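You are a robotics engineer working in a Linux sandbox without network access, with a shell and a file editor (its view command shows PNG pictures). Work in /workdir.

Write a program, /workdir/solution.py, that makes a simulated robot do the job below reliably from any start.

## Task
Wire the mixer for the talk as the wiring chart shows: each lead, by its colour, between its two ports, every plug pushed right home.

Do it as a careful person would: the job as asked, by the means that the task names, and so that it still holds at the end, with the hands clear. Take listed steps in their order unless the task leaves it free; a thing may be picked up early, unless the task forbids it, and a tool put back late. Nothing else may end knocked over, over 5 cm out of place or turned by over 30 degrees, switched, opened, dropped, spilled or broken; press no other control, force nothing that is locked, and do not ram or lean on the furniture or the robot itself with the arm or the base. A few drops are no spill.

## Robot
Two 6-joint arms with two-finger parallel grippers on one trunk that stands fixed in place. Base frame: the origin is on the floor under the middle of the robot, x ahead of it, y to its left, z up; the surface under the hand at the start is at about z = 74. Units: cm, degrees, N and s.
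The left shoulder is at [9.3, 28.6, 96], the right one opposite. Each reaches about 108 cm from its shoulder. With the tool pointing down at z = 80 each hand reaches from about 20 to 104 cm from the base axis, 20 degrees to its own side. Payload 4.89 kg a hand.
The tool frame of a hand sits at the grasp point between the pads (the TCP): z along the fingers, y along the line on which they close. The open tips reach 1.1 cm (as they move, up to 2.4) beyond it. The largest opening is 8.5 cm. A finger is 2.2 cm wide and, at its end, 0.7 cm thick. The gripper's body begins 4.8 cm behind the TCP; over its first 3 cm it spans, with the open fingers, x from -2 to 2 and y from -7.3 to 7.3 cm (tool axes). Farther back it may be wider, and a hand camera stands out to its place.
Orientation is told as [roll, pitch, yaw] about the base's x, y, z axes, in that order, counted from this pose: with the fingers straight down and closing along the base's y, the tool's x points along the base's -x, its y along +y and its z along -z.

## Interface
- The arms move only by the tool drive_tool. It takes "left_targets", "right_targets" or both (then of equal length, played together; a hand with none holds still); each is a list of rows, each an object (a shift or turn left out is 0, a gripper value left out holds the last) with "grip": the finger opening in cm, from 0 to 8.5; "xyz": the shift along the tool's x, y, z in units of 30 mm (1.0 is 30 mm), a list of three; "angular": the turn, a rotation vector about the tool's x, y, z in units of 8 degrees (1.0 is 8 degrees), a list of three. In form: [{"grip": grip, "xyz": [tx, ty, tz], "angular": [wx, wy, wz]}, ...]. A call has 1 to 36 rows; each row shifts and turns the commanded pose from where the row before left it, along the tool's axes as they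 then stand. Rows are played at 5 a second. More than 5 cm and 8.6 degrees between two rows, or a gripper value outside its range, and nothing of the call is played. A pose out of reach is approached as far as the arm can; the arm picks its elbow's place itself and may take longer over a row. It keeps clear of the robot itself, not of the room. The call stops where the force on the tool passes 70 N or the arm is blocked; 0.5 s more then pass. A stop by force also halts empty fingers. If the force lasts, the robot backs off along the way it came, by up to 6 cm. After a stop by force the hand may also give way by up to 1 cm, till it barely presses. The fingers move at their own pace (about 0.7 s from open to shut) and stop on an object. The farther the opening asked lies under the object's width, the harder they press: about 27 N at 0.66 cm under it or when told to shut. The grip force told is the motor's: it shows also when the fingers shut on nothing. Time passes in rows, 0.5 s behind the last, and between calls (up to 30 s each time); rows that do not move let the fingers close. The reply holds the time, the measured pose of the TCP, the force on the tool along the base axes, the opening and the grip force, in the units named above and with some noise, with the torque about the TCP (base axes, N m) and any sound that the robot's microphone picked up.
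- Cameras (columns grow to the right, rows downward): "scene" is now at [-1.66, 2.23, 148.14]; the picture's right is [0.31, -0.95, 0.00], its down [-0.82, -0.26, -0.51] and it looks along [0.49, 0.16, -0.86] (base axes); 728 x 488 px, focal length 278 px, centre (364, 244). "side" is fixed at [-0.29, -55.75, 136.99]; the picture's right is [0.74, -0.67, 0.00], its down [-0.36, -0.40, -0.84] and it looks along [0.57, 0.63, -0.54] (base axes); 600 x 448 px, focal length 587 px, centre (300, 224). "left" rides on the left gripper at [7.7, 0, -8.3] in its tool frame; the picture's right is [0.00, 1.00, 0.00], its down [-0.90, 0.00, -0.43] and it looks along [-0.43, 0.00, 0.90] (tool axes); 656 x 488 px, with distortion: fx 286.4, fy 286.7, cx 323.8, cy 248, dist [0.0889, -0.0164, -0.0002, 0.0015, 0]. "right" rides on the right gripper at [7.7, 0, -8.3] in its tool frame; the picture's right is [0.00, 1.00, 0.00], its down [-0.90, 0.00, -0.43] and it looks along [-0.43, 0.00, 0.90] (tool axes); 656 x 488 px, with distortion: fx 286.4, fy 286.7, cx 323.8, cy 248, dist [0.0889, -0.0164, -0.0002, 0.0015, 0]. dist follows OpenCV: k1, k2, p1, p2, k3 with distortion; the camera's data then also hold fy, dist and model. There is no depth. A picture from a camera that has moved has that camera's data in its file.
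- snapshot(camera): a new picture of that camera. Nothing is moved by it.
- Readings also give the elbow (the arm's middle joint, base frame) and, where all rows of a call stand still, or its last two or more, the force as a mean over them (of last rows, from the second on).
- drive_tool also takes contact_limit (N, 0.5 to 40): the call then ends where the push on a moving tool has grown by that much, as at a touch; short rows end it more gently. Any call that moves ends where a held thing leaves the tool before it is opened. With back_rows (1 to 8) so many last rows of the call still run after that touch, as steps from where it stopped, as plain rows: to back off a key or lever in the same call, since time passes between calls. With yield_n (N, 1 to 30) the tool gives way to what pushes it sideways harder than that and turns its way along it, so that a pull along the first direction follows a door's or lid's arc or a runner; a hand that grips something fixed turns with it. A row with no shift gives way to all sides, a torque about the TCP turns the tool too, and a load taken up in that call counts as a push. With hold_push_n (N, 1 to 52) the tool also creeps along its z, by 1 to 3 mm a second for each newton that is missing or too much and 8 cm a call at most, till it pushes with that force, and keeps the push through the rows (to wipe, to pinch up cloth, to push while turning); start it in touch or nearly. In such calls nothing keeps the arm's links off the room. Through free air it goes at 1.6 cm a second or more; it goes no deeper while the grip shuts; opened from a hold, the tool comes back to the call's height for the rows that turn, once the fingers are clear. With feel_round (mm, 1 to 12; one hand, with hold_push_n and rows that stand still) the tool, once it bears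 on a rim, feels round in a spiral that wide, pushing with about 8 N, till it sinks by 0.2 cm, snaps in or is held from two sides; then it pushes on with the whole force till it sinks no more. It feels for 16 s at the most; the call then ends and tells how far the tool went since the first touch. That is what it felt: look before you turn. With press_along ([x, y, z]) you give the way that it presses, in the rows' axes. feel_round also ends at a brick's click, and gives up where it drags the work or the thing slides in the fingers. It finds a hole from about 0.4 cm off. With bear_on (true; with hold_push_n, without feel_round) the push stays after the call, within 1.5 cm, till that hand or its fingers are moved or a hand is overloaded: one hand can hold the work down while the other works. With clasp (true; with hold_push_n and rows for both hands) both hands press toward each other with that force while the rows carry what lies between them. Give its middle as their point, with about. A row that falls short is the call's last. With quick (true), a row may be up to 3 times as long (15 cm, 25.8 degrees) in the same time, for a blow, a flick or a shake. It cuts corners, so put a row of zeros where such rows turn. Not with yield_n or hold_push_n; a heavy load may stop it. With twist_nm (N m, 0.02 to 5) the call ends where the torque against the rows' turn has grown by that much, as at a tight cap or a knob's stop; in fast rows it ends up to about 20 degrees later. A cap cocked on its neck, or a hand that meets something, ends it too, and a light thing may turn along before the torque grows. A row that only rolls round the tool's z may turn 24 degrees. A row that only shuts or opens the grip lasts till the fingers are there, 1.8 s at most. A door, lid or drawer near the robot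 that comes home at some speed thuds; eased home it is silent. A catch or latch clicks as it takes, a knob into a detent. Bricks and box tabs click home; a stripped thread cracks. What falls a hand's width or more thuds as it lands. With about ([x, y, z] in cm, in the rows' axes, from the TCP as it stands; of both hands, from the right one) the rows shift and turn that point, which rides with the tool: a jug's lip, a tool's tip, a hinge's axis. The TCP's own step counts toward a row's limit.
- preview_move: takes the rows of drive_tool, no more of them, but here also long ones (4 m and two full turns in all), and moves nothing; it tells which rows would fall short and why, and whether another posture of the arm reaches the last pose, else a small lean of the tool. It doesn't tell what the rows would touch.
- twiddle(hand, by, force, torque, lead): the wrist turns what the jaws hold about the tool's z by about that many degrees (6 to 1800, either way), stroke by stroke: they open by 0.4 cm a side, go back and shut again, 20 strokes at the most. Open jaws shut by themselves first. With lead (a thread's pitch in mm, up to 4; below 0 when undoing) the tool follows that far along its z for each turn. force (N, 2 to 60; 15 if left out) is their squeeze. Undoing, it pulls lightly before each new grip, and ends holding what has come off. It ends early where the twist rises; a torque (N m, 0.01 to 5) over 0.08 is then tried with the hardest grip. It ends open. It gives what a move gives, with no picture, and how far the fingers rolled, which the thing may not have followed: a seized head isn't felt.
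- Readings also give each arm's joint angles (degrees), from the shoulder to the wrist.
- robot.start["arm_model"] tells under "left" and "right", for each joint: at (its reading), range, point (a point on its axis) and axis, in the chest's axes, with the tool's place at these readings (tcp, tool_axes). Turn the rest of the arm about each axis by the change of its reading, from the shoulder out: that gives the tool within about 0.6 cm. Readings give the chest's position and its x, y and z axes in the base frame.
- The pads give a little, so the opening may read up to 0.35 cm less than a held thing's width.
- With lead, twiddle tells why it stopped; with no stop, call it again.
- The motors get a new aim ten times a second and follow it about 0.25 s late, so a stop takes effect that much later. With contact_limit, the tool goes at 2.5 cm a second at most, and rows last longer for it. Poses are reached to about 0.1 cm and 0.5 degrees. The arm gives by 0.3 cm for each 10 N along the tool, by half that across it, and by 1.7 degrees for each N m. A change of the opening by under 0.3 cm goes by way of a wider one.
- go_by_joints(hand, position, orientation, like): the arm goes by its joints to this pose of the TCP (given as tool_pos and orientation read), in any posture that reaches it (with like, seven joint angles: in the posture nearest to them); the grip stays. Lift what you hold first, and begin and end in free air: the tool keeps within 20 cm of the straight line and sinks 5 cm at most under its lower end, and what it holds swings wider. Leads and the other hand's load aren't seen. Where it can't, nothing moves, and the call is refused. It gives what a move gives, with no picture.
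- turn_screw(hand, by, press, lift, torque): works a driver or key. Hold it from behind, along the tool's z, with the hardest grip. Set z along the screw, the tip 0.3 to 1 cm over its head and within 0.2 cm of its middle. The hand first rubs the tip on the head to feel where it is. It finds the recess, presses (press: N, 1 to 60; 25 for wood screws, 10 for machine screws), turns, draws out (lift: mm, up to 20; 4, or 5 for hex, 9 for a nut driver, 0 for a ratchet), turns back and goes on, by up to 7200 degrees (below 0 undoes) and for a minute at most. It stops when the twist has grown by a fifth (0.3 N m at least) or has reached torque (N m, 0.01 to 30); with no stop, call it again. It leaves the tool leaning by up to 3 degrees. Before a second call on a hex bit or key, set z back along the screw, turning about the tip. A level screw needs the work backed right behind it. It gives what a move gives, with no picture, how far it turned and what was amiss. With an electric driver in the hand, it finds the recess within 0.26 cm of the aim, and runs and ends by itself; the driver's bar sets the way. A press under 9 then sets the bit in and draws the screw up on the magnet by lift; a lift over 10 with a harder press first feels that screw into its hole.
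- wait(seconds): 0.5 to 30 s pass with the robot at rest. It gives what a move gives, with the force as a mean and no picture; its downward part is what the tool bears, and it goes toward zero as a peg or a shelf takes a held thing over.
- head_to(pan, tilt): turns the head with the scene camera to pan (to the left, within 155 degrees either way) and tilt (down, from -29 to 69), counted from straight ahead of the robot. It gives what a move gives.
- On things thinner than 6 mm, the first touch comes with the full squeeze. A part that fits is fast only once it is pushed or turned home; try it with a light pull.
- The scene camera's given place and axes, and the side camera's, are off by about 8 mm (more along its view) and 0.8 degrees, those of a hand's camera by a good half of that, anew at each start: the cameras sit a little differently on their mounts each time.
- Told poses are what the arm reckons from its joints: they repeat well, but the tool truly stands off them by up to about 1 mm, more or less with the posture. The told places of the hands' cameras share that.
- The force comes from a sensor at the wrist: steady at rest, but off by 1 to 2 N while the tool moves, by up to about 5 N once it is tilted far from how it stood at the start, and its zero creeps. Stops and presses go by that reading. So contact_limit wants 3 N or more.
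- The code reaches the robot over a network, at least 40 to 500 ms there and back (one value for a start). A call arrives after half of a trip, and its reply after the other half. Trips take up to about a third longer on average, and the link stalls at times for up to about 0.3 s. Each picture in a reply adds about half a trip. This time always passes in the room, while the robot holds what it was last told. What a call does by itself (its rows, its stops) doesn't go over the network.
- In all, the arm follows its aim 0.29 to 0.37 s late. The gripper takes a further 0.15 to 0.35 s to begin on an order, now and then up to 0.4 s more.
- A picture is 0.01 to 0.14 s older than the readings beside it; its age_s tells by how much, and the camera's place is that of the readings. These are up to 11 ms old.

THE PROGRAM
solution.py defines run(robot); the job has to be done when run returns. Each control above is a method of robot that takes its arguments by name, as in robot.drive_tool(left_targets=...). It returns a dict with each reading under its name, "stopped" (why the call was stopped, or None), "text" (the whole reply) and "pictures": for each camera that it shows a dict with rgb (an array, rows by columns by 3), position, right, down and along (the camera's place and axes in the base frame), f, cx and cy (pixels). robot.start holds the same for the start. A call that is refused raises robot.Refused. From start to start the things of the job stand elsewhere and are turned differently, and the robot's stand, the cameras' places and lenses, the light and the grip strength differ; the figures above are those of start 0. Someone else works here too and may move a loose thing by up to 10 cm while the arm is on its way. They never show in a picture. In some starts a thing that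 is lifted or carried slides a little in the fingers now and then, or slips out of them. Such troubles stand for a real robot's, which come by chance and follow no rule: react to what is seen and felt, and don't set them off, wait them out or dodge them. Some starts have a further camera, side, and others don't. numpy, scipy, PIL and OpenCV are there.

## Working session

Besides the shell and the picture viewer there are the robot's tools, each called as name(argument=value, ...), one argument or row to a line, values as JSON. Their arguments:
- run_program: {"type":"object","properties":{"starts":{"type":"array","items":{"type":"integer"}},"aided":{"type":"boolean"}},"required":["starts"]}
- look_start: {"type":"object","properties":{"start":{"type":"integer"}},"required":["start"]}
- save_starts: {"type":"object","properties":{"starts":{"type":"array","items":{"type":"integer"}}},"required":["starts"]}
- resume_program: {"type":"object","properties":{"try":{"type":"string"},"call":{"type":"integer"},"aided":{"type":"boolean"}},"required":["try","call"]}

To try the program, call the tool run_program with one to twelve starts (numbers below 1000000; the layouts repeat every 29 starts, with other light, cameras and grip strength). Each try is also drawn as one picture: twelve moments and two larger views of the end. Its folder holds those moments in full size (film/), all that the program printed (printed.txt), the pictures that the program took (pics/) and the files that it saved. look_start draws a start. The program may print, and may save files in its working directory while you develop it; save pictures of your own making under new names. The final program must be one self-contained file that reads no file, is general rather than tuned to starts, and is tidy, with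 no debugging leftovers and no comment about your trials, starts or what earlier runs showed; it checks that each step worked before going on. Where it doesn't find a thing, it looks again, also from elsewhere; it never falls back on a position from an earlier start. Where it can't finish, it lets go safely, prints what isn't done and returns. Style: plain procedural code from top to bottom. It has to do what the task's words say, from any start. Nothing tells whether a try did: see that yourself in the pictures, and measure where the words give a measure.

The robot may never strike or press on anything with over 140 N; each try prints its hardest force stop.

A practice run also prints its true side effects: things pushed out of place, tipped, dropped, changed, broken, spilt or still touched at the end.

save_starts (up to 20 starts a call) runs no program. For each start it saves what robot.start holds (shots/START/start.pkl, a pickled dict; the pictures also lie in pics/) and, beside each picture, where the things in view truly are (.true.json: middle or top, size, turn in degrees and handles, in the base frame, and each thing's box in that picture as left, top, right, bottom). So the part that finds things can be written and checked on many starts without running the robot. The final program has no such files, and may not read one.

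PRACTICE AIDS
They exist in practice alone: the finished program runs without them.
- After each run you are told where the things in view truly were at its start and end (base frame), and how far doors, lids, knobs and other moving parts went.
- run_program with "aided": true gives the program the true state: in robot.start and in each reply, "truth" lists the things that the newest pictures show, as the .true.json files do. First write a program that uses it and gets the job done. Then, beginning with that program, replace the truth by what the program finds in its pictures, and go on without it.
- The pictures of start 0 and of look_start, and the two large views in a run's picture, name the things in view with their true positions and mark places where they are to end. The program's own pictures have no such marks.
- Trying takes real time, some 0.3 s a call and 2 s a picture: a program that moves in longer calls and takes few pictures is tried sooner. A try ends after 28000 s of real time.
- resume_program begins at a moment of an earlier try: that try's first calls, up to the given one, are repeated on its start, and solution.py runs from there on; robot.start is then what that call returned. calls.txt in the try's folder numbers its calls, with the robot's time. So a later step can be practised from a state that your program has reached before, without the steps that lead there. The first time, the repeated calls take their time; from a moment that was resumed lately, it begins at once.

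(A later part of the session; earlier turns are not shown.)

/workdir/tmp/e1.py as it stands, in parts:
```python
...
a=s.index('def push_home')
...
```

View /workdir/tmp/b.png

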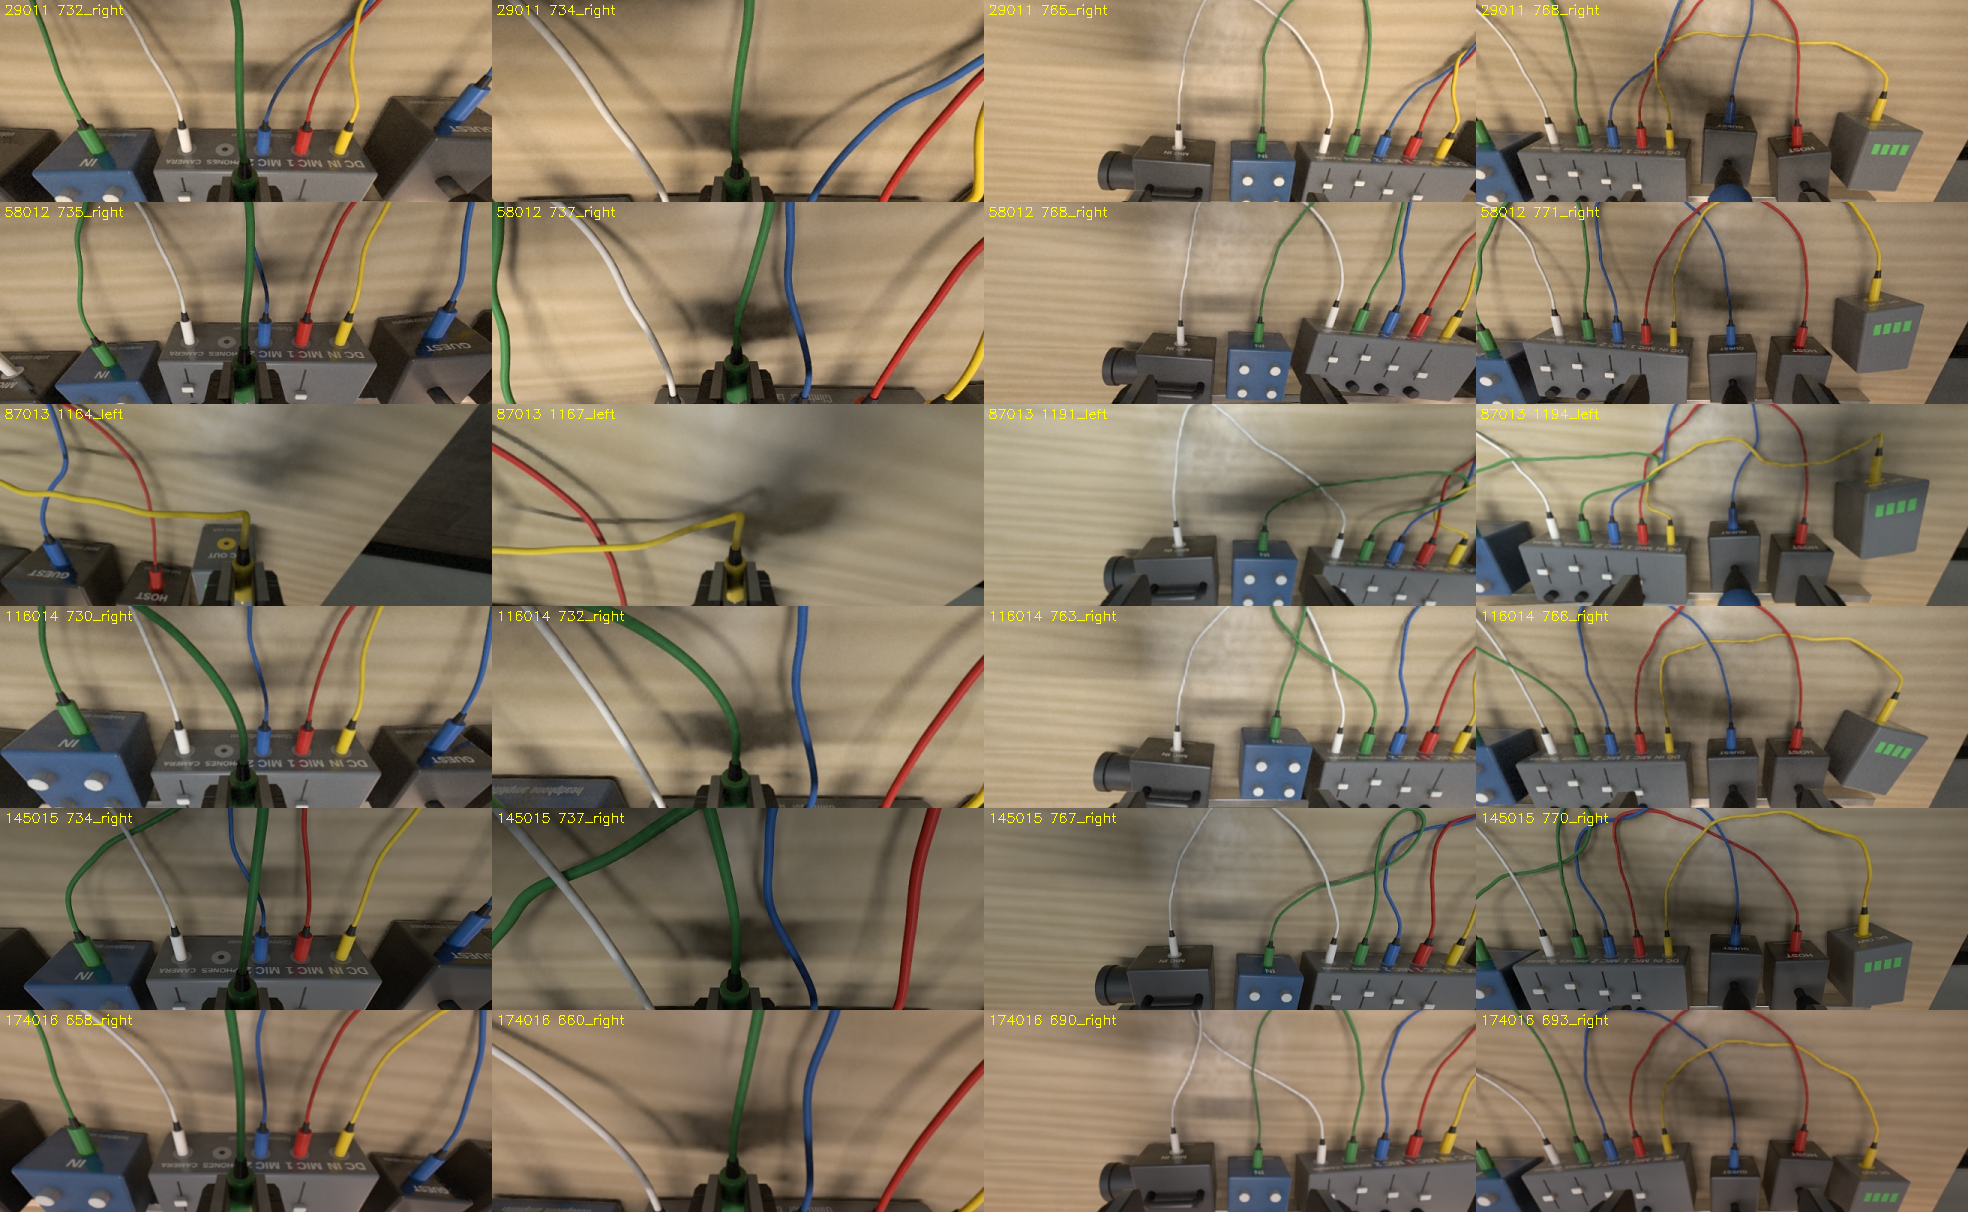

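View /workdir/tmp/a.png

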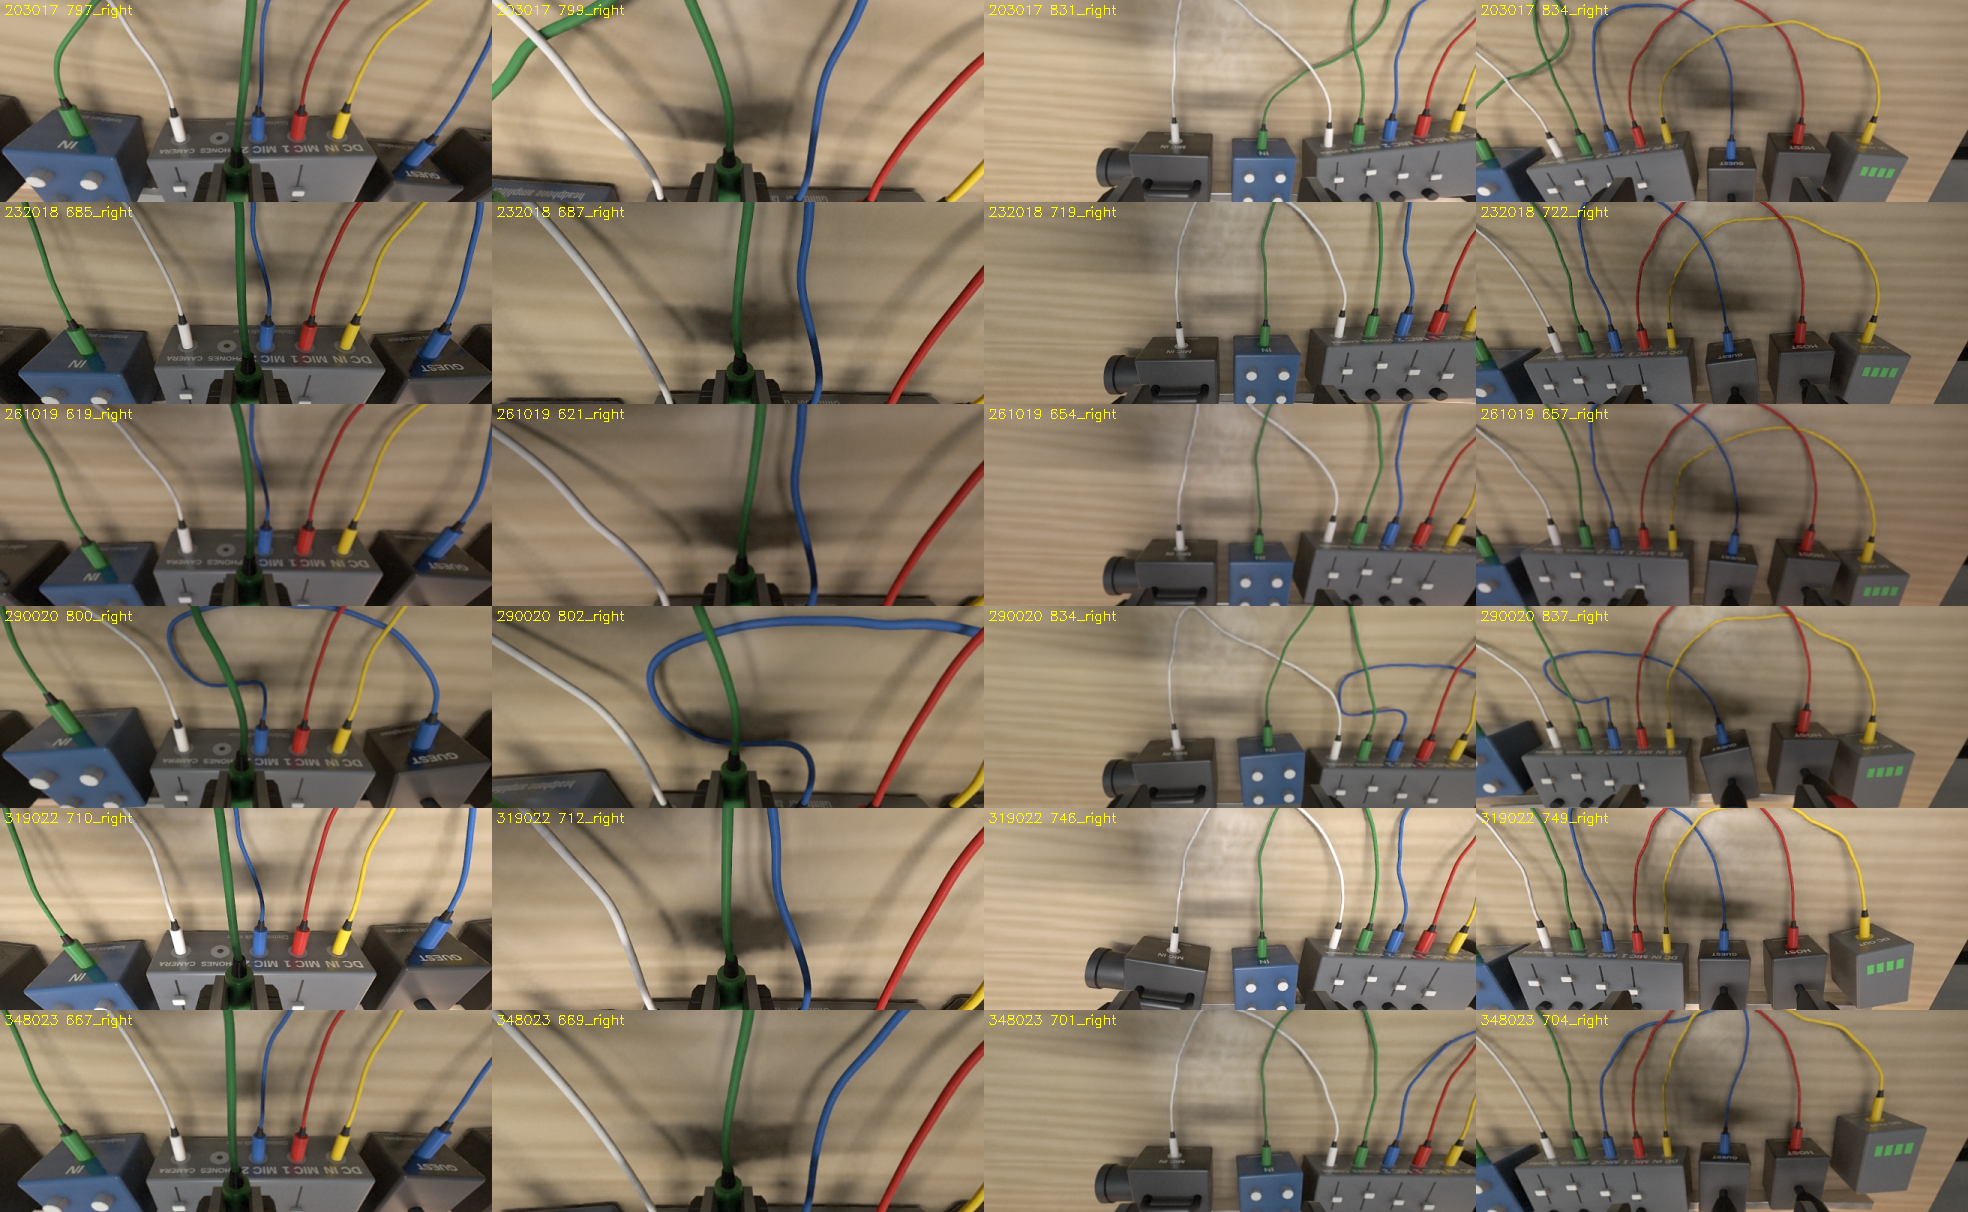

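```bash
cd /workdir && cp solution.py tmp/solution_v035.py; cut -d' ' -f4- runs/035_start203017/calls.txt | sort | uniq -c | sort -rn | head; cat > tmp/charts.py <<'E'
import cv2,json,numpy as np,glob
ims=[]
for s in range(29):
    im=cv2.imread(f'shots/{s}/pics/000_scene.png')
    c=im[110:250,250:480]
    ims.append(cv2.resize((255*(c/255.)**0.7).astype(np.uint8),None,fx=1.4,fy=1.4,interpolation=cv2.INTER_CUBIC))
ims.append(ims[0]*0)
cv2.imwrite('tmp/a.png',np.vstack([np.hstack(ims[i:i+6]) for i in range(0,30,6)]))
E
python3 tmp/charts.py
```

```text
    575 drive_tool
    114 preview_move
     89 snapshot
```

View /workdir/tmp/a.png

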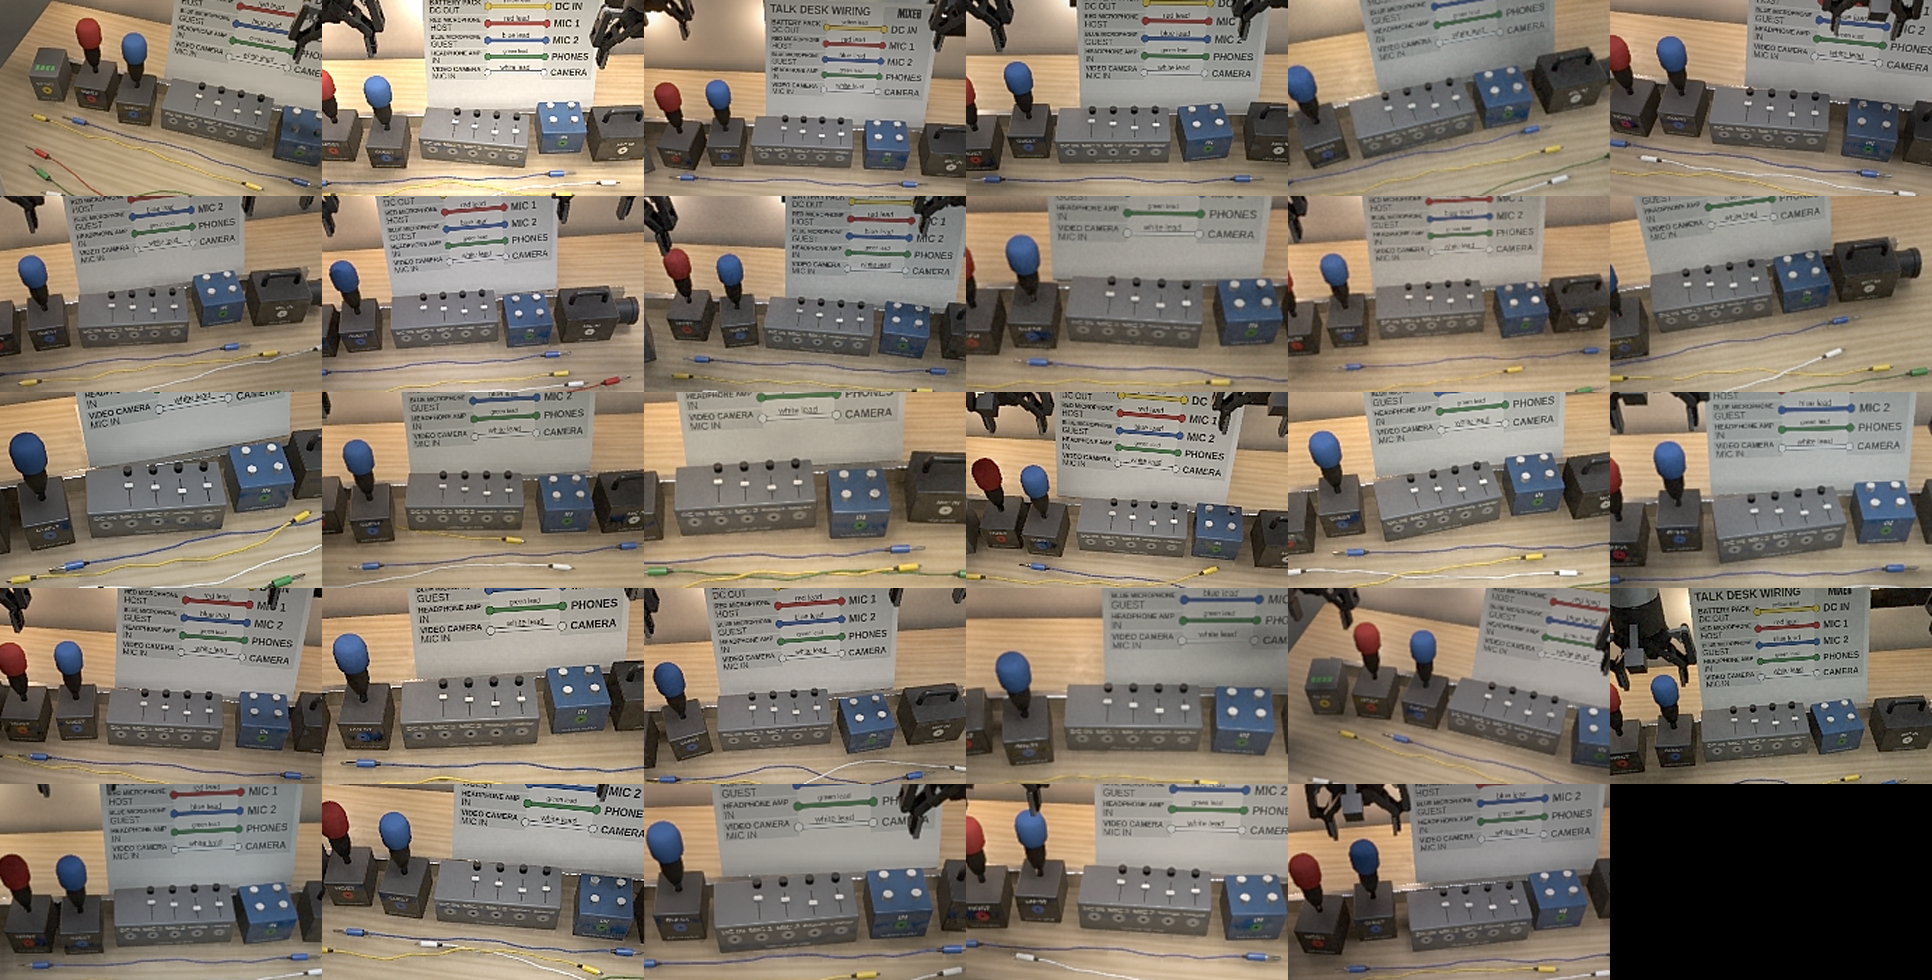

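run_program(
  starts=[377024,406025,435026,464027,493028,522021,551000,580001,609002,638003,667004,696005],
)

```text
start 377024: the program ran to its end; ended at 1042 s after 656 calls; force stops 0; side effects: none; picture: runs/036_start377024/film.png
truly, at the start (base frame, cm): yellow lead middle [40.7, 1.1, 74.4]; yellow plug middle [40.8, 27.1, 74.6], turned -166.0 degrees; yellow plug middle [38.4, -24.8, 74.6], turned 4.0 degrees; red lead middle [32.9, -17.2, 74.3]; red plug middle [26.4, 9.3, 74.7], turned -130.0 degrees; red plug middle [39.4, -43.7, 74.7], turned -69.0 degrees; blue lead middle [47.0, -6.0, 74.3]; blue plug middle [47.4, 21.4, 74.7], turned -160.0 degrees; blue plug middle [46.4, -33.4, 74.7], turned -6.0 degrees; green lead middle [31.4, -8.8, 74.3]; green plug middle [30.2, 18.5, 74.7], turned -150.0 degrees; green plug middle [32.4, -36.2, 74.7], turned -146.0 degrees; white lead middle [40.6, -8.5, 74.3]; white plug middle [38.4, 17.9, 74.6], turned -165.0 degrees; white plug middle [42.7, -35.0, 74.6], turned -161.0 degrees; guest microphone middle [54.6, 11.7, 84.6], turned -90.0 degrees
truly, at the end (base frame, cm): yellow lead middle [34.5, 14.6, 75.9]; yellow plug middle [42.7, 31.5, 78.3], turned 103.0 degrees; yellow plug middle [49.4, 2.0, 78.3], turned 132.0 degrees; red lead middle [36.5, 10.3, 76.0]; red plug middle [49.9, 22.4, 78.3], turned 71.0 degrees; red plug middle [50.4, -2.5, 78.3], turned 169.0 degrees; blue lead middle [36.1, -0.3, 75.7]; blue plug middle [49.0, 11.6, 78.3], turned 14.0 degrees; blue plug middle [50.4, -7.0, 78.3], turned -90.0 degrees; green lead middle [35.8, -19.7, 75.8]; green plug middle [50.4, -11.5, 78.3], turned -90.0 degrees; green plug middle [50.0, -26.5, 78.3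], turned 178.0 degrees; white lead middle [36.8, -29.8, 76.7]; white plug middle [49.6, -16.0, 78.3], turned 90.0 degrees; white plug middle [48.3, -39.8, 78.3], turned -106.0 degrees; label middle [39.8, -85.0, 81.5], turned -90.0 degrees
All five leads are wired as the chart shows.

start 406025: the program ran to its end; ended at 1435 s after 780 calls; force stops 0; side effects: none; picture: runs/036_start406025/film.png
truly, at the start (base frame, cm): yellow lead middle [41.7, 11.1, 74.4]; yellow plug middle [39.9, 37.2, 74.6], turned 3.0 degrees; yellow plug middle [41.0, -14.9, 74.6], turned -1.0 degrees; red lead middle [25.5, 4.3, 74.3]; red plug middle [27.9, 31.6, 74.7], turned -152.0 degrees; red plug middle [23.0, -23.0, 74.7], turned -78.0 degrees; blue lead middle [45.1, 5.0, 74.3]; blue plug middle [44.5, 32.4, 74.7], turned -159.0 degrees; blue plug middle [45.5, -22.4, 74.7], turned -3.0 degrees; green lead middle [35.7, -3.2, 74.3]; green plug middle [32.8, 23.7, 74.7], turned -162.0 degrees; green plug middle [40.0, -29.8, 74.7], turned -13.0 degrees; white lead middle [39.5, -9.6, 74.3]; white plug middle [43.4, 16.5, 74.6], turned 140.0 degrees; white plug middle [34.7, -35.7, 74.6], turned 165.0 degrees; host microphone middle [55.8, 34.0, 84.6], turned -85.0 degrees
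truly, at the end (base frame, cm): yellow lead middle [36.9, 27.7, 75.6]; yellow plug middle [49.0, 43.9, 78.3], turned -7.0 degrees; yellow plug middle [47.4, 12.7, 78.2], turned 176.0 degrees; red lead middle [35.7, 21.3, 76.0]; red plug middle [50.2, 33.5, 78.3], turned 38.0 degrees; red plug middle [48.5, 8.3, 78.3], turned 128.0 degrees; blue lead middle [34.5, 12.8, 75.7]; blue plug middle [48.7, 22.7, 78.3], turned 43.0 degrees; blue plug middle [48.5, 3.8, 78.3], turned -89.0 degrees; green lead middle [37.4, -13.8, 76.5]; green plug middle [48.6, -0.7, 78.3], turned 90.0 degrees; green plug middle [47.8, -16.4, 78.3], turned 172.0 degrees; white lead middle [37.4, -23.5, 76.2]; white plug middle [47.8, -5.3, 78.3], turned -105.0 degrees; white plug middle [46.5, -32.7, 78.3], turned -73.0 degrees; label middle [39.8, -75.0, 81.5], turned -90.0 degrees
yellow lead: the fingers did not shut on the yellow lead alone
green lead: the fingers came down on something at the green plug
green lead: the fingers came down on something at the green plug
green lead: the fingers came down on something at the green plug
All five leads are wired as the chart shows.

start 435026: the program ran to its end; ended at 1446 s after 785 calls; force stops 0; side effects: none; picture: runs/036_start435026/film.png
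truly, at the start (base frame, cm): yellow lead middle [46.4, 12.2, 74.3]; yellow plug middle [45.5, 38.6, 74.6], turned 178.0 degrees; yellow plug middle [47.2, -14.1, 74.6], turned 11.0 degrees; red lead middle [35.6, 9.7, 74.3]; red plug middle [40.6, 36.7, 74.7], turned -156.0 degrees; red plug middle [30.6, -17.2, 74.7], turned -95.0 degrees; blue lead middle [51.5, -3.3, 74.3]; blue plug middle [51.3, 24.1, 74.7], turned -158.0 degrees; blue plug middle [51.6, -30.7, 74.7], turned -5.0 degrees; green lead middle [42.2, -13.8, 74.3]; green plug middle [37.7, 13.2, 74.7], turned -161.0 degrees; green plug middle [46.6, -40.8, 74.7], turned -164.0 degrees; white lead middle [43.0, -2.6, 74.3]; white plug middle [41.4, 23.8, 74.6], turned 67.0 degrees; white plug middle [47.1, -28.9, 74.6], turned 159.0 degrees; guest microphone middle [61.0, 17.0, 84.6], turned -90.0 degrees
truly, at the end (base frame, cm): yellow lead middle [39.2, 23.7, 75.7]; yellow plug middle [48.9, 39.0, 78.3], turned -96.0 degrees; yellow plug middle [51.4, 7.6, 78.3], turned -87.0 degrees; red lead middle [39.3, 15.3, 75.8]; red plug middle [53.5, 27.7, 78.3], turned 32.0 degrees; red plug middle [52.7, 3.1, 78.3], turned -87.0 degrees; blue lead middle [40.0, 7.2, 75.8]; blue plug middle [55.4, 17.0, 78.3], turned 6.0 degrees; blue plug middle [52.9, -1.4, 78.3], turned -87.0 degrees; green lead middle [39.3, -13.0, 75.9]; green plug middle [53.2, -5.9, 78.3], turned -87.0 degrees; green plug middle [54.1, -20.7, 78.3], turned -139.0 degrees; white lead middle [39.7, -25.2, 76.7]; white plug middle [52.6, -10.4, 78.3], turned -86.0 degrees; white plug middle [51.9, -35.1, 78.3], turned -88.0 degrees; label middle [44.8, -80.0, 81.5], turned -90.0 degrees
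white lead: the fingers came down on something at the white plug
green lead: the green lead is caught
All five leads are wired as the chart shows.

start 464027: the program ran to its end; ended at 1261 s after 644 calls; force stops 0; side effects: none; picture: runs/036_start464027/film.png
truly, at the start (base frame, cm): yellow lead middle [47.0, 10.6, 74.3]; yellow plug middle [46.1, 36.9, 74.6], turned 180.0 degrees; yellow plug middle [47.7, -15.8, 74.6], turned -89.0 degrees; red lead middle [36.2, 9.1, 74.3]; red plug middle [31.7, 36.1, 74.7], turned -11.0 degrees; red plug middle [39.8, -17.8, 74.7], turned 179.0 degrees; blue lead middle [55.2, 8.0, 74.3]; blue plug middle [54.9, 35.4, 74.7], turned -158.0 degrees; blue plug middle [55.4, -19.4, 74.7], turned -4.0 degrees; green lead middle [37.8, 0.5, 74.3]; green plug middle [40.7, 27.7, 74.7], turned -157.0 degrees; green plug middle [34.7, -26.7, 74.7], turned -172.0 degrees; white lead middle [48.5, -2.7, 74.3]; white plug middle [52.6, 23.6, 74.6], turned 171.0 degrees; white plug middle [44.3, -29.0, 74.6], turned 141.0 degrees; host microphone middle [63.7, 32.3, 84.6], turned -86.0 degrees
truly, at the end (base frame, cm): yellow lead middle [46.3, 25.6, 75.7]; yellow plug middle [57.5, 41.9, 78.2], turned 6.0 degrees; yellow plug middle [58.3, 11.4, 78.2], turned -179.0 degrees; red lead middle [45.0, 18.8, 75.9]; red plug middle [58.1, 31.9, 78.3], turned -6.0 degrees; red plug middle [59.3, 6.9, 78.3], turned -134.0 degrees; blue lead middle [45.9, 11.0, 75.7]; blue plug middle [60.3, 22.0, 78.3], turned -38.0 degrees; blue plug middle [59.2, 2.4, 78.3], turned -91.0 degrees; green lead middle [44.7, -10.4, 75.8]; green plug middle [59.2, -2.1, 78.3], turned 46.0 degrees; green plug middle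 [58.9, -18.0, 78.3], turned -136.0 degrees; white lead middle [45.5, -19.2, 76.5]; white plug middle [58.3, -6.6, 78.3], turned 89.0 degrees; white plug middle [58.6, -30.4, 78.3], turned -126.0 degrees; label middle [49.8, -75.0, 81.5], turned -90.0 degrees
All five leads are wired as the chart shows.

start 493028: the program ran to its end; ended at 983 s after 611 calls; force stops 0; side effects: none; picture: runs/036_start493028/film.png
truly, at the start (base frame, cm): yellow lead middle [46.5, 0.4, 74.3]; yellow plug middle [46.6, 26.7, 74.6], turned 141.0 degrees; yellow plug middle [44.8, -25.9, 74.6], turned 12.0 degrees; red lead middle [30.3, -12.5, 74.3]; red plug middle [30.9, 14.9, 74.7], turned -148.0 degrees; red plug middle [29.6, -39.9, 74.7], turned -74.0 degrees; blue lead middle [48.0, -15.0, 74.3]; blue plug middle [49.3, 12.4, 74.7], turned -152.0 degrees; blue plug middle [46.7, -42.4, 74.7], turned -10.0 degrees; green lead middle [36.0, -17.6, 74.3]; green plug middle [35.5, 9.8, 74.7], turned -168.0 degrees; green plug middle [36.5, -45.0, 74.7], turned -171.0 degrees; white lead middle [42.6, -10.4, 74.3]; white plug middle [42.4, 16.2, 74.6], turned -176.0 degrees; white plug middle [42.5, -37.0, 74.6], turned -173.0 degrees; guest microphone middle [61.0, 7.0, 84.6], turned -90.0 degrees
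truly, at the end (base frame, cm): yellow lead middle [39.0, 11.7, 75.7]; yellow plug middle [50.2, 29.2, 78.2], turned 29.0 degrees; yellow plug middle [50.5, -2.8, 78.3], turned -153.0 degrees; red lead middle [39.1, 6.9, 75.9]; red plug middle [53.1, 18.6, 78.3], turned 22.0 degrees; red plug middle [51.5, -7.3, 78.3], turned -111.0 degrees; blue lead middle [39.5, -2.6, 75.7]; blue plug middle [55.4, 7.0, 78.3], turned -76.0 degrees; blue plug middle [51.7, -11.8, 78.3], turned -167.0 degrees; green lead middle [38.3, -23.8, 76.3]; green plug middle [51.7, -16.3, 78.3], turned -128.0 degrees; green plug middle [54.1, -30.5, 78.3], turned 156.0 degrees; white lead middle [40.2, -34.7, 76.2]; white plug middle [51.0, -20.8, 78.3], turned -150.0 degrees; white plug middle [54.6, -46.0, 78.3], turned -125.0 degrees; video camera middle [61.0, -48.7, 80.3], turned -90.0 degrees
All five leads are wired as the chart shows.

start 522021: the program ran to its end; ended at 1325 s after 731 calls; force stops 0; side effects: none; picture: runs/036_start522021/film.png
truly, at the start (base frame, cm): yellow lead middle [44.8, 10.5, 74.3]; yellow plug middle [44.7, 36.8, 74.6], turned 18.0 degrees; yellow plug middle [43.7, -15.8, 74.6], turned -3.0 degrees; red lead middle [33.1, -12.3, 74.3]; red plug middle [28.8, 14.8, 74.7], turned 0.0 degrees; red plug middle [37.2, -39.4, 74.7], turned -134.0 degrees; blue lead middle [42.0, -5.1, 74.3]; blue plug middle [40.2, 22.1, 74.7], turned -148.0 degrees; blue plug middle [41.0, -32.4, 74.7], turned -11.0 degrees; green lead middle [35.5, 9.1, 74.3]; green plug middle [35.1, 36.3, 74.7], turned -172.0 degrees; green plug middle [35.7, -18.0, 74.7], turned -2.0 degrees; white lead middle [35.9, -4.7, 74.4]; white plug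 middle [36.0, 20.1, 74.6], turned 22.0 degrees; white plug middle [26.9, -28.9, 74.6], turned 169.0 degrees; guest microphone middle [53.1, 16.0, 84.6], turned -84.0 degrees
truly, at the end (base frame, cm): yellow lead middle [37.8, 20.3, 75.8]; yellow plug middle [48.4, 38.1, 78.2], turned 18.0 degrees; yellow plug middle [49.4, 6.4, 78.3], turned 101.0 degrees; red lead middle [37.2, 11.2, 75.8]; red plug middle [49.6, 26.8, 78.3], turned 50.0 degrees; red plug middle [50.3, 1.9, 78.3], turned 122.0 degrees; blue lead middle [37.0, 0.9, 75.5]; blue plug middle [47.5, 15.5, 78.3], turned 59.0 degrees; blue plug middle [50.2, -2.6, 78.3], turned 159.0 degrees; green lead middle [35.5, -14.4, 76.0]; green plug middle [50.1, -7.1, 78.3], turned 88.0 degrees; green plug middle [49.6, -21.8, 78.3], turned 123.0 degrees; white lead middle [36.4, -24.6, 75.5]; white plug middle [49.2, -11.6, 78.3], turned 89.0 degrees; white plug middle [47.8, -36.5, 78.3], turned 23.0 degrees; label middle [39.8, -80.0, 81.5], turned -90.0 degrees
red lead: the fingers came down on something at the red plug
All five leads are wired as the chart shows.

start 551000: the program ran to its end; ended at 1377 s after 779 calls; force stops 0; side effects: none; picture: runs/036_start551000/film.png
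truly, at the start (base frame, cm): yellow lead middle [47.7, 22.1, 74.3]; yellow plug middle [49.3, 48.4, 74.6], turned 172.0 degrees; yellow plug middle [46.0, -4.2, 74.6], turned 4.0 degrees; red lead middle [33.2, 17.8, 74.4]; red plug middle [39.9, 44.3, 74.7], turned 26.0 degrees; red plug middle [29.3, -9.2, 74.7], turned -175.0 degrees; blue lead middle [50.7, 12.6, 74.3]; blue plug middle [51.1, 40.0, 74.7], turned -160.0 degrees; blue plug middle [50.1, -14.8, 74.7], turned -6.0 degrees; green lead middle [36.5, 15.2, 74.3]; green plug middle [35.0, 41.3, 74.7], turned -34.0 degrees; green plug middle [37.1, -11.4, 74.7], turned 167.0 degrees; white lead middle [37.3, 10.5, 74.3]; white plug middle [30.8, 36.1, 74.6], turned -163.0 degrees; white plug middle [43.1, -15.3, 74.6], turned -165.0 degrees; headphone amplifier middle [59.9, -11.6, 78.5], turned -86.0 degrees
truly, at the end (base frame, cm): yellow lead middle [42.3, 31.5, 75.9]; yellow plug middle [53.4, 48.1, 78.2], turned 14.0 degrees; yellow plug middle [53.6, 16.7, 78.3], turned -164.0 degrees; red lead middle [41.2, 24.7, 75.9]; red plug middle [55.1, 37.2, 78.3], turned 14.0 degrees; red plug middle [54.8, 12.3, 78.3], turned 150.0 degrees; blue lead middle [40.5, 14.2, 75.6]; blue plug middle [53.7, 26.0, 78.3], turned -52.0 degrees; blue plug middle [55.0, 7.8, 78.3], turned -136.0 degrees; green lead middle [40.8, -4.5, 76.1]; green plug middle [55.1, 3.3, 78.3], turned -19.0 degrees; green plug middle [55.3, -11.7, 78.3], turned 68.0 degrees; white lead middle [41.7, -13.1, 75.8]; white plug middle [54.5, -1.3, 78.3], turned 92.0 degrees; white plug middle [53.7, -27.1, 78.3], turned -123.0 degrees; label middle [44.8, -70.0, 81.5], turned -90.0 degrees
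All five leads are wired as the chart shows.

start 580001: the program ran to its end; ended at 1053 s after 655 calls; force stops 0; side effects: none; picture: runs/036_start580001/film.png
truly, at the start (base frame, cm): yellow lead middle [51.7, 5.0, 74.3]; yellow plug middle [51.0, 31.0, 74.6], turned -16.0 degrees; yellow plug middle [49.4, -20.9, 74.6], turned -81.0 degrees; red lead middle [41.1, 3.6, 74.3]; red plug middle [40.2, 30.6, 74.7], turned -168.0 degrees; red plug middle [40.2, -23.4, 74.7], turned -136.0 degrees; blue lead middle [54.7, 6.1, 74.3]; blue plug middle [54.2, 33.5, 74.7], turned -159.0 degrees; blue plug middle [55.1, -21.3, 74.7], turned -4.0 degrees; green lead middle [39.0, 7.1, 74.3]; green plug middle [43.8, 33.4, 74.7], turned -164.0 degrees; green plug middle [34.0, -19.5, 74.7], turned -92.0 degrees; white lead middle [49.5, -5.3, 74.3]; white plug middle [46.5, 20.9, 74.6], turned -175.0 degrees; white plug middle [52.2, -31.6, 74.6], turned -38.0 degrees; video camera middle [63.4, -37.8, 80.3], turned -89.0 degrees
truly, at the end (base frame, cm): yellow lead middle [46.5, 22.8, 75.9]; yellow plug middle [57.7, 39.5, 78.3], turned -32.0 degrees; yellow plug middle [58.5, 7.7, 78.3], turned 163.0 degrees; red lead middle [45.8, 17.4, 76.0]; red plug middle [59.8, 29.5, 78.3], turned 59.0 degrees; red plug middle [58.8, 3.1, 78.3], turned 96.0 degrees; blue lead middle [43.9, 7.5, 75.7]; blue plug middle [57.4, 17.6, 78.3], turned -4.0 degrees; blue plug middle [58.2, -1.4, 78.3], turned -99.0 degrees; green lead middle [44.8, -13.3, 75.9]; green plug middle [57.5, -5.8, 78.3], turned 81.0 degrees; green plug middle [60.5, -22.0, 78.3], turned 116.0 degrees; white lead middle [44.1, -23.8, 76.2]; white plug middle [56.0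, -10.1, 78.3], turned 82.0 degrees; white plug middle [56.9, -35.2, 78.3], turned 139.0 degrees; label middle [49.8, -80.0, 81.5], turned -90.0 degrees
All five leads are wired as the chart shows.

start 609002: the program ran to its end; ended at 1543 s after 893 calls; force stops 0; side effects: none; picture: runs/036_start609002/film.png
truly, at the start (base frame, cm): yellow lead middle [47.0, 1.4, 74.4]; yellow plug middle [41.8, 27.2, 74.6], turned -73.0 degrees; yellow plug middle [52.2, -24.2, 74.6], turned -68.0 degrees; red lead middle [39.9, 9.3, 74.3]; red plug middle [45.5, 36.2, 74.7], turned -179.0 degrees; red plug middle [34.4, -17.5, 74.7], turned 81.0 degrees; blue lead middle [56.5, 3.7, 74.3]; blue plug middle [56.0, 31.1, 74.7], turned -158.0 degrees; blue plug middle [56.8, -23.7, 74.7], turned -4.0 degrees; green lead middle [47.2, -9.1, 74.3]; green plug middle [42.7, 17.8, 74.7], turned 5.0 degrees; green plug middle [52.6, -35.9, 74.7], turned -179.0 degrees; white lead middle [44.7, -7.2, 74.3]; white plug middle [45.1, 19.1, 74.6], turned 174.0 degrees; white plug middle [48.5, -32.2, 74.6], turned 29.0 degrees; headphone amplifier middle [66.0, -17.0, 78.5], turned -90.0 degrees
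truly, at the end (base frame, cm): yellow lead middle [51.1, 19.1, 76.2]; yellow plug middle [54.9, 40.5, 78.3], turned -41.0 degrees; yellow plug middle [59.4, 12.0, 78.3], turned 92.0 degrees; red lead middle [47.6, 23.5, 75.8]; red plug middle [58.1, 32.9, 78.3], turned 24.0 degrees; red plug middle [60.4, 7.5, 78.3], turned 171.0 degrees; blue lead middle [51.6, 6.7, 76.4]; blue plug middle [59.4, 21.2, 78.3], turned -124.0 degrees; blue plug middle [60.4, 3.0, 78.3], turned 102.0 degrees; green lead middle [46.0, -10.4, 76.2]; green plug middle [60.4, -1.5, 78.3], turned 90.0 degrees; green plug middle [60.5, -17.0, 78.3], turned 90.0 degrees; white lead middle [46.3, -18.1, 75.8]; white plug middle [59.6, -6.0, 78.3], turned -35.0 degrees; white plug middle [58.2, -31.9, 78.3], turned 175.0 degrees; label middle [49.8, -75.0, 81.5], turned -90.0 degrees
blue lead: the blue plug does not lie where it can be taken
blue lead: the blue plug and its cable lie out of reach of the fingers
blue lead: the blue plug does not lie where it can be taken
blue lead: the blue plug and its cable lie out of reach of the fingers
blue lead: the blue plug does not lie where it can be taken
blue lead: the blue plug and its cable lie out of reach of the fingers
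All five leads are wired as the chart shows.

start 638003: the program ran to its end; ended at 1026 s after 646 calls; force stops 0; side effects: none; picture: runs/036_start638003/film.png
truly, at the start (base frame, cm): yellow lead middle [49.8, 14.7, 74.3]; yellow plug middle [50.2, 41.0, 74.6], turned 175.0 degrees; yellow plug middle [49.3, -11.7, 74.6], turned 7.0 degrees; red lead middle [36.9, 11.2, 74.3]; red plug middle [34.5, 38.5, 74.7], turned -138.0 degrees; red plug middle [38.4, -16.1, 74.7], turned -141.0 degrees; blue lead middle [55.3, 3.0, 74.3]; blue plug middle [55.2, 30.4, 74.7], turned -157.0 degrees; blue plug middle [55.2, -24.4, 74.7], turned -6.0 degrees; green lead middle [40.0, -6.5, 74.3]; green plug middle [42.1, 20.8, 74.7], turned -176.0 degrees; green plug middle [37.9, -33.9, 74.7], turned -179.0 degrees; white lead middle [46.7, 3.5, 74.3]; white plug middle [47.9, 30.1, 74.6], turned -179.0 degrees; white plug middle [45.3, -23.1, 74.6], turned -176.0 degrees; host microphone middle [62.5, 32.8, 84.6], turned -88.0 degrees
truly, at the end (base frame, cm): yellow lead middle [46.5, 27.2, 75.7]; yellow plug middle [58.5, 42.6, 78.2], turned -8.0 degrees; yellow plug middle [57.9, 12.9, 78.2], turned -164.0 degrees; red lead middle [44.2, 19.9, 75.8]; red plug middle [56.9, 32.6, 78.3], turned 14.0 degrees; red plug middle [59.0, 8.4, 78.3], turned -142.0 degrees; blue lead middle [45.8, 11.2, 75.7]; blue plug middle [60.4, 22.0, 78.3], turned 11.0 degrees; blue plug middle [59.0, 3.9, 78.3], turned -155.0 degrees; green lead middle [45.2, -9.4, 75.8]; green plug middle [59.1, -0.6, 78.3], turned -77.0 degrees; green plug middle [59.9, -16.3, 78.3], turned -178.0 degrees; white lead middle [45.6, -18.7, 76.2]; white plug middle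 [58.3, -5.1, 78.3], turned -179.0 degrees; white plug middle [58.7, -30.9, 78.3], turned -132.0 degrees; label middle [49.8, -75.0, 81.5], turned -90.0 degrees
blue lead: the blue plug does not lie where it can be taken
All five leads are wired as the chart shows.

start 667004: the program ran to its end; ended at 1501 s after 831 calls; force stops 0; side effects: none; picture: runs/036_start667004/film.png
truly, at the start (base frame, cm): yellow lead middle [42.0, -7.7, 74.3]; yellow plug middle [42.4, 18.6, 74.6], turned 175.0 degrees; yellow plug middle [41.5, -34.1, 74.6], turned 7.0 degrees; red lead middle [25.2, -14.7, 74.3]; red plug middle [25.0, 12.7, 74.7], turned -146.0 degrees; red plug middle [25.3, -42.1, 74.7], turned -72.0 degrees; blue lead middle [47.2, -5.2, 74.3]; blue plug middle [47.0, 22.2, 74.7], turned -158.0 degrees; blue plug middle [47.3, -32.6, 74.7], turned -5.0 degrees; green lead middle [35.5, -19.9, 74.3]; green plug middle [33.6, 7.4, 74.7], turned -165.0 degrees; green plug middle [37.2, -47.3, 74.7], turned -168.0 degrees; white lead middle [33.0, -6.3, 74.3]; white plug middle [31.6, 20.2, 74.6], turned -174.0 degrees; white plug middle [34.3, -32.9, 74.6], turned -171.0 degrees; guest microphone middle [54.1, 11.4, 84.6], turned -83.0 degrees
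truly, at the end (base frame, cm): yellow lead middle [34.1, 13.5, 75.8]; yellow plug middle [43.7, 31.3, 78.2], turned 28.0 degrees; yellow plug middle [47.2, 1.3, 78.3], turned -99.0 degrees; red lead middle [35.9, 10.4, 76.0]; red plug middle [50.4, 23.0, 78.3], turned 75.0 degrees; red plug middle [48.4, -3.1, 78.3], turned -125.0 degrees; blue lead middle [34.8, -1.3, 75.7]; blue plug middle [48.6, 10.7, 78.3], turned 36.0 degrees; blue plug middle [48.6, -7.6, 78.3], turned 162.0 degrees; green lead middle [34.4, -19.9, 75.7]; green plug middle [48.8, -12.1, 78.3], turned 39.0 degrees; green plug middle [49.2, -26.7, 78.3], turned -142.0 degrees; white lead middle [36.1, -30.4, 76.3]; white plug middle [48.1, -16.6, 78.3], turned -88.0 degrees; white plug middle [49.7, -42.2, 78.3], turned -94.0 degrees; label middle [39.8, -85.0, 81.5], turned -90.0 degrees
blue lead: the blue plug does not lie where it can be taken
white lead: the fingers did not shut on the white lead alone
All five leads are wired as the chart shows.

start 696005: the program ran to its end; ended at 1264 s after 844 calls; force stops 0; side effects: none; picture: runs/036_start696005/film.png
truly, at the start (base frame, cm): yellow lead middle [40.2, 19.7, 74.3]; yellow plug middle [39.1, 46.0, 74.6], turned 155.0 degrees; yellow plug middle [38.3, -6.4, 74.6], turned -12.0 degrees; red lead middle [27.4, 6.2, 74.3]; red plug middle [28.8, 33.5, 74.7], turned -154.0 degrees; red plug middle [26.0, -21.2, 74.7], turned -115.0 degrees; blue lead middle [46.1, 12.7, 74.3]; blue plug middle [46.1, 40.1, 74.7], turned -159.0 degrees; blue plug middle [46.0, -14.7, 74.7], turned -5.0 degrees; green lead middle [35.7, -3.6, 74.3]; green plug middle [29.9, 23.2, 74.7], turned -157.0 degrees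; green plug middle [41.4, -30.4, 74.7], turned -157.0 degrees; white lead middle [42.8, 5.2, 74.3]; white plug middle [43.2, 31.8, 74.6], turned -177.0 degrees; white plug middle [42.2, -21.4, 74.6], turned 178.0 degrees; headphone amplifier middle [54.4, -12.9, 78.5], turned -92.0 degrees
truly, at the end (base frame, cm): yellow lead middle [36.0, 29.9, 75.9]; yellow plug middle [48.2, 46.9, 78.3], turned -20.0 degrees; yellow plug middle [47.3, 16.5, 78.3], turned -167.0 degrees; red lead middle [34.9, 25.1, 75.9]; red plug middle [48.1, 37.5, 78.3], turned 64.0 degrees; red plug middle [48.6, 12.1, 78.3], turned 148.0 degrees; blue lead middle [35.8, 14.5, 75.9]; blue plug middle [49.4, 26.4, 78.3], turned -90.0 degrees; blue plug middle [48.8, 7.6, 78.3], turned 115.0 degrees; green lead middle [34.5, -6.1, 75.9]; green plug middle [49.0, 3.1, 78.3], turned -87.0 degrees; green plug middle [48.9, -12.7, 78.3], turned 129.0 degrees; white lead middle [35.5, -15.1, 76.5]; white plug middle [48.4, -1.5, 78.3], turned -88.0 degrees; white plug middle [48.2, -26.4, 78.3], turned -108.0 degrees; label middle [39.8, -70.0, 81.5], turned -90.0 degrees
blue lead: the blue plug does not lie where it can be taken
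blue lead: the blue plug and its cable lie out of reach of the fingers
blue lead: the blue plug is not to be seen from close by
blue lead: the blue plug and its cable lie out of reach of the fingers
blue lead: the blue plug is not to be seen from close by
blue lead: the blue plug and its cable lie out of reach of the fingers
All five leads are wired as the chart shows.
```

```bash
cd /workdir && cat > tmp/ends.py <<'E'
import glob,cv2,sys,numpy as np
ims=[]
for d in sys.argv[1:]:
    F=sorted([f for f in glob.glob(d+'/pics/*.png')],key=lambda f:int(f.split('/')[-1].split('_')[0]))[-2:]
    for f in F:
        im=cv2.imread(f)[110:330]
        im=(255*(im/255.)**0.75).astype(np.uint8)
        im=cv2.resize(im,None,fx=.7,fy=.7,interpolation=cv2.INTER_AREA)
        cv2.putText(im,d.split('start')[-1],(4,14),0,.45,(0,255,255),1); ims.append(im)
while len(ims)%4: ims.append(ims[0]*0)
cv2.imwrite('tmp/a.png',np.vstack([np.hstack(ims[i:i+4]) for i in range(0,len(ims),4)]))
E
python3 tmp/ends.py runs/036_*; cat > tmp/seq.py <<'E'
import glob,cv2,sys,numpy as np
d,a,b,n,sc=sys.argv[1],int(sys.argv[2]),int(sys.argv[3]),int(sys.argv[4]),float(sys.argv[5]); st=int(sys.argv[6]) if len(sys.argv)>6 else 1
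F=sorted([f for f in glob.glob(d+'/pics/*.png') if '/000_' not in f],key=lambda f:int(f.split('/')[-1].split('_')[0]))
ims=[]
for i in range(a,min(b,len(F)),st):
    im=cv2.imread(F[i])[:340]
    im=cv2.resize((255*(im/255.)**0.75).astype(np.uint8),None,fx=sc,fy=sc,interpolation=cv2.INTER_AREA)
    cv2.putText(im,f"{i}:"+F[i].split('/')[-1][:-4],(4,14),0,.45,(0,255,255),1); ims.append(im)
while len(ims)%n: ims.append(ims[0]*0)
cv2.imwrite('tmp/b.png',np.vstack([np.hstack(ims[i:i+n]) for i in range(0,len(ims),n)])); print(len(F))
E
python3 tmp/seq.py runs/036_start696005 20 68 6 0.45 2
```

```text
121
```

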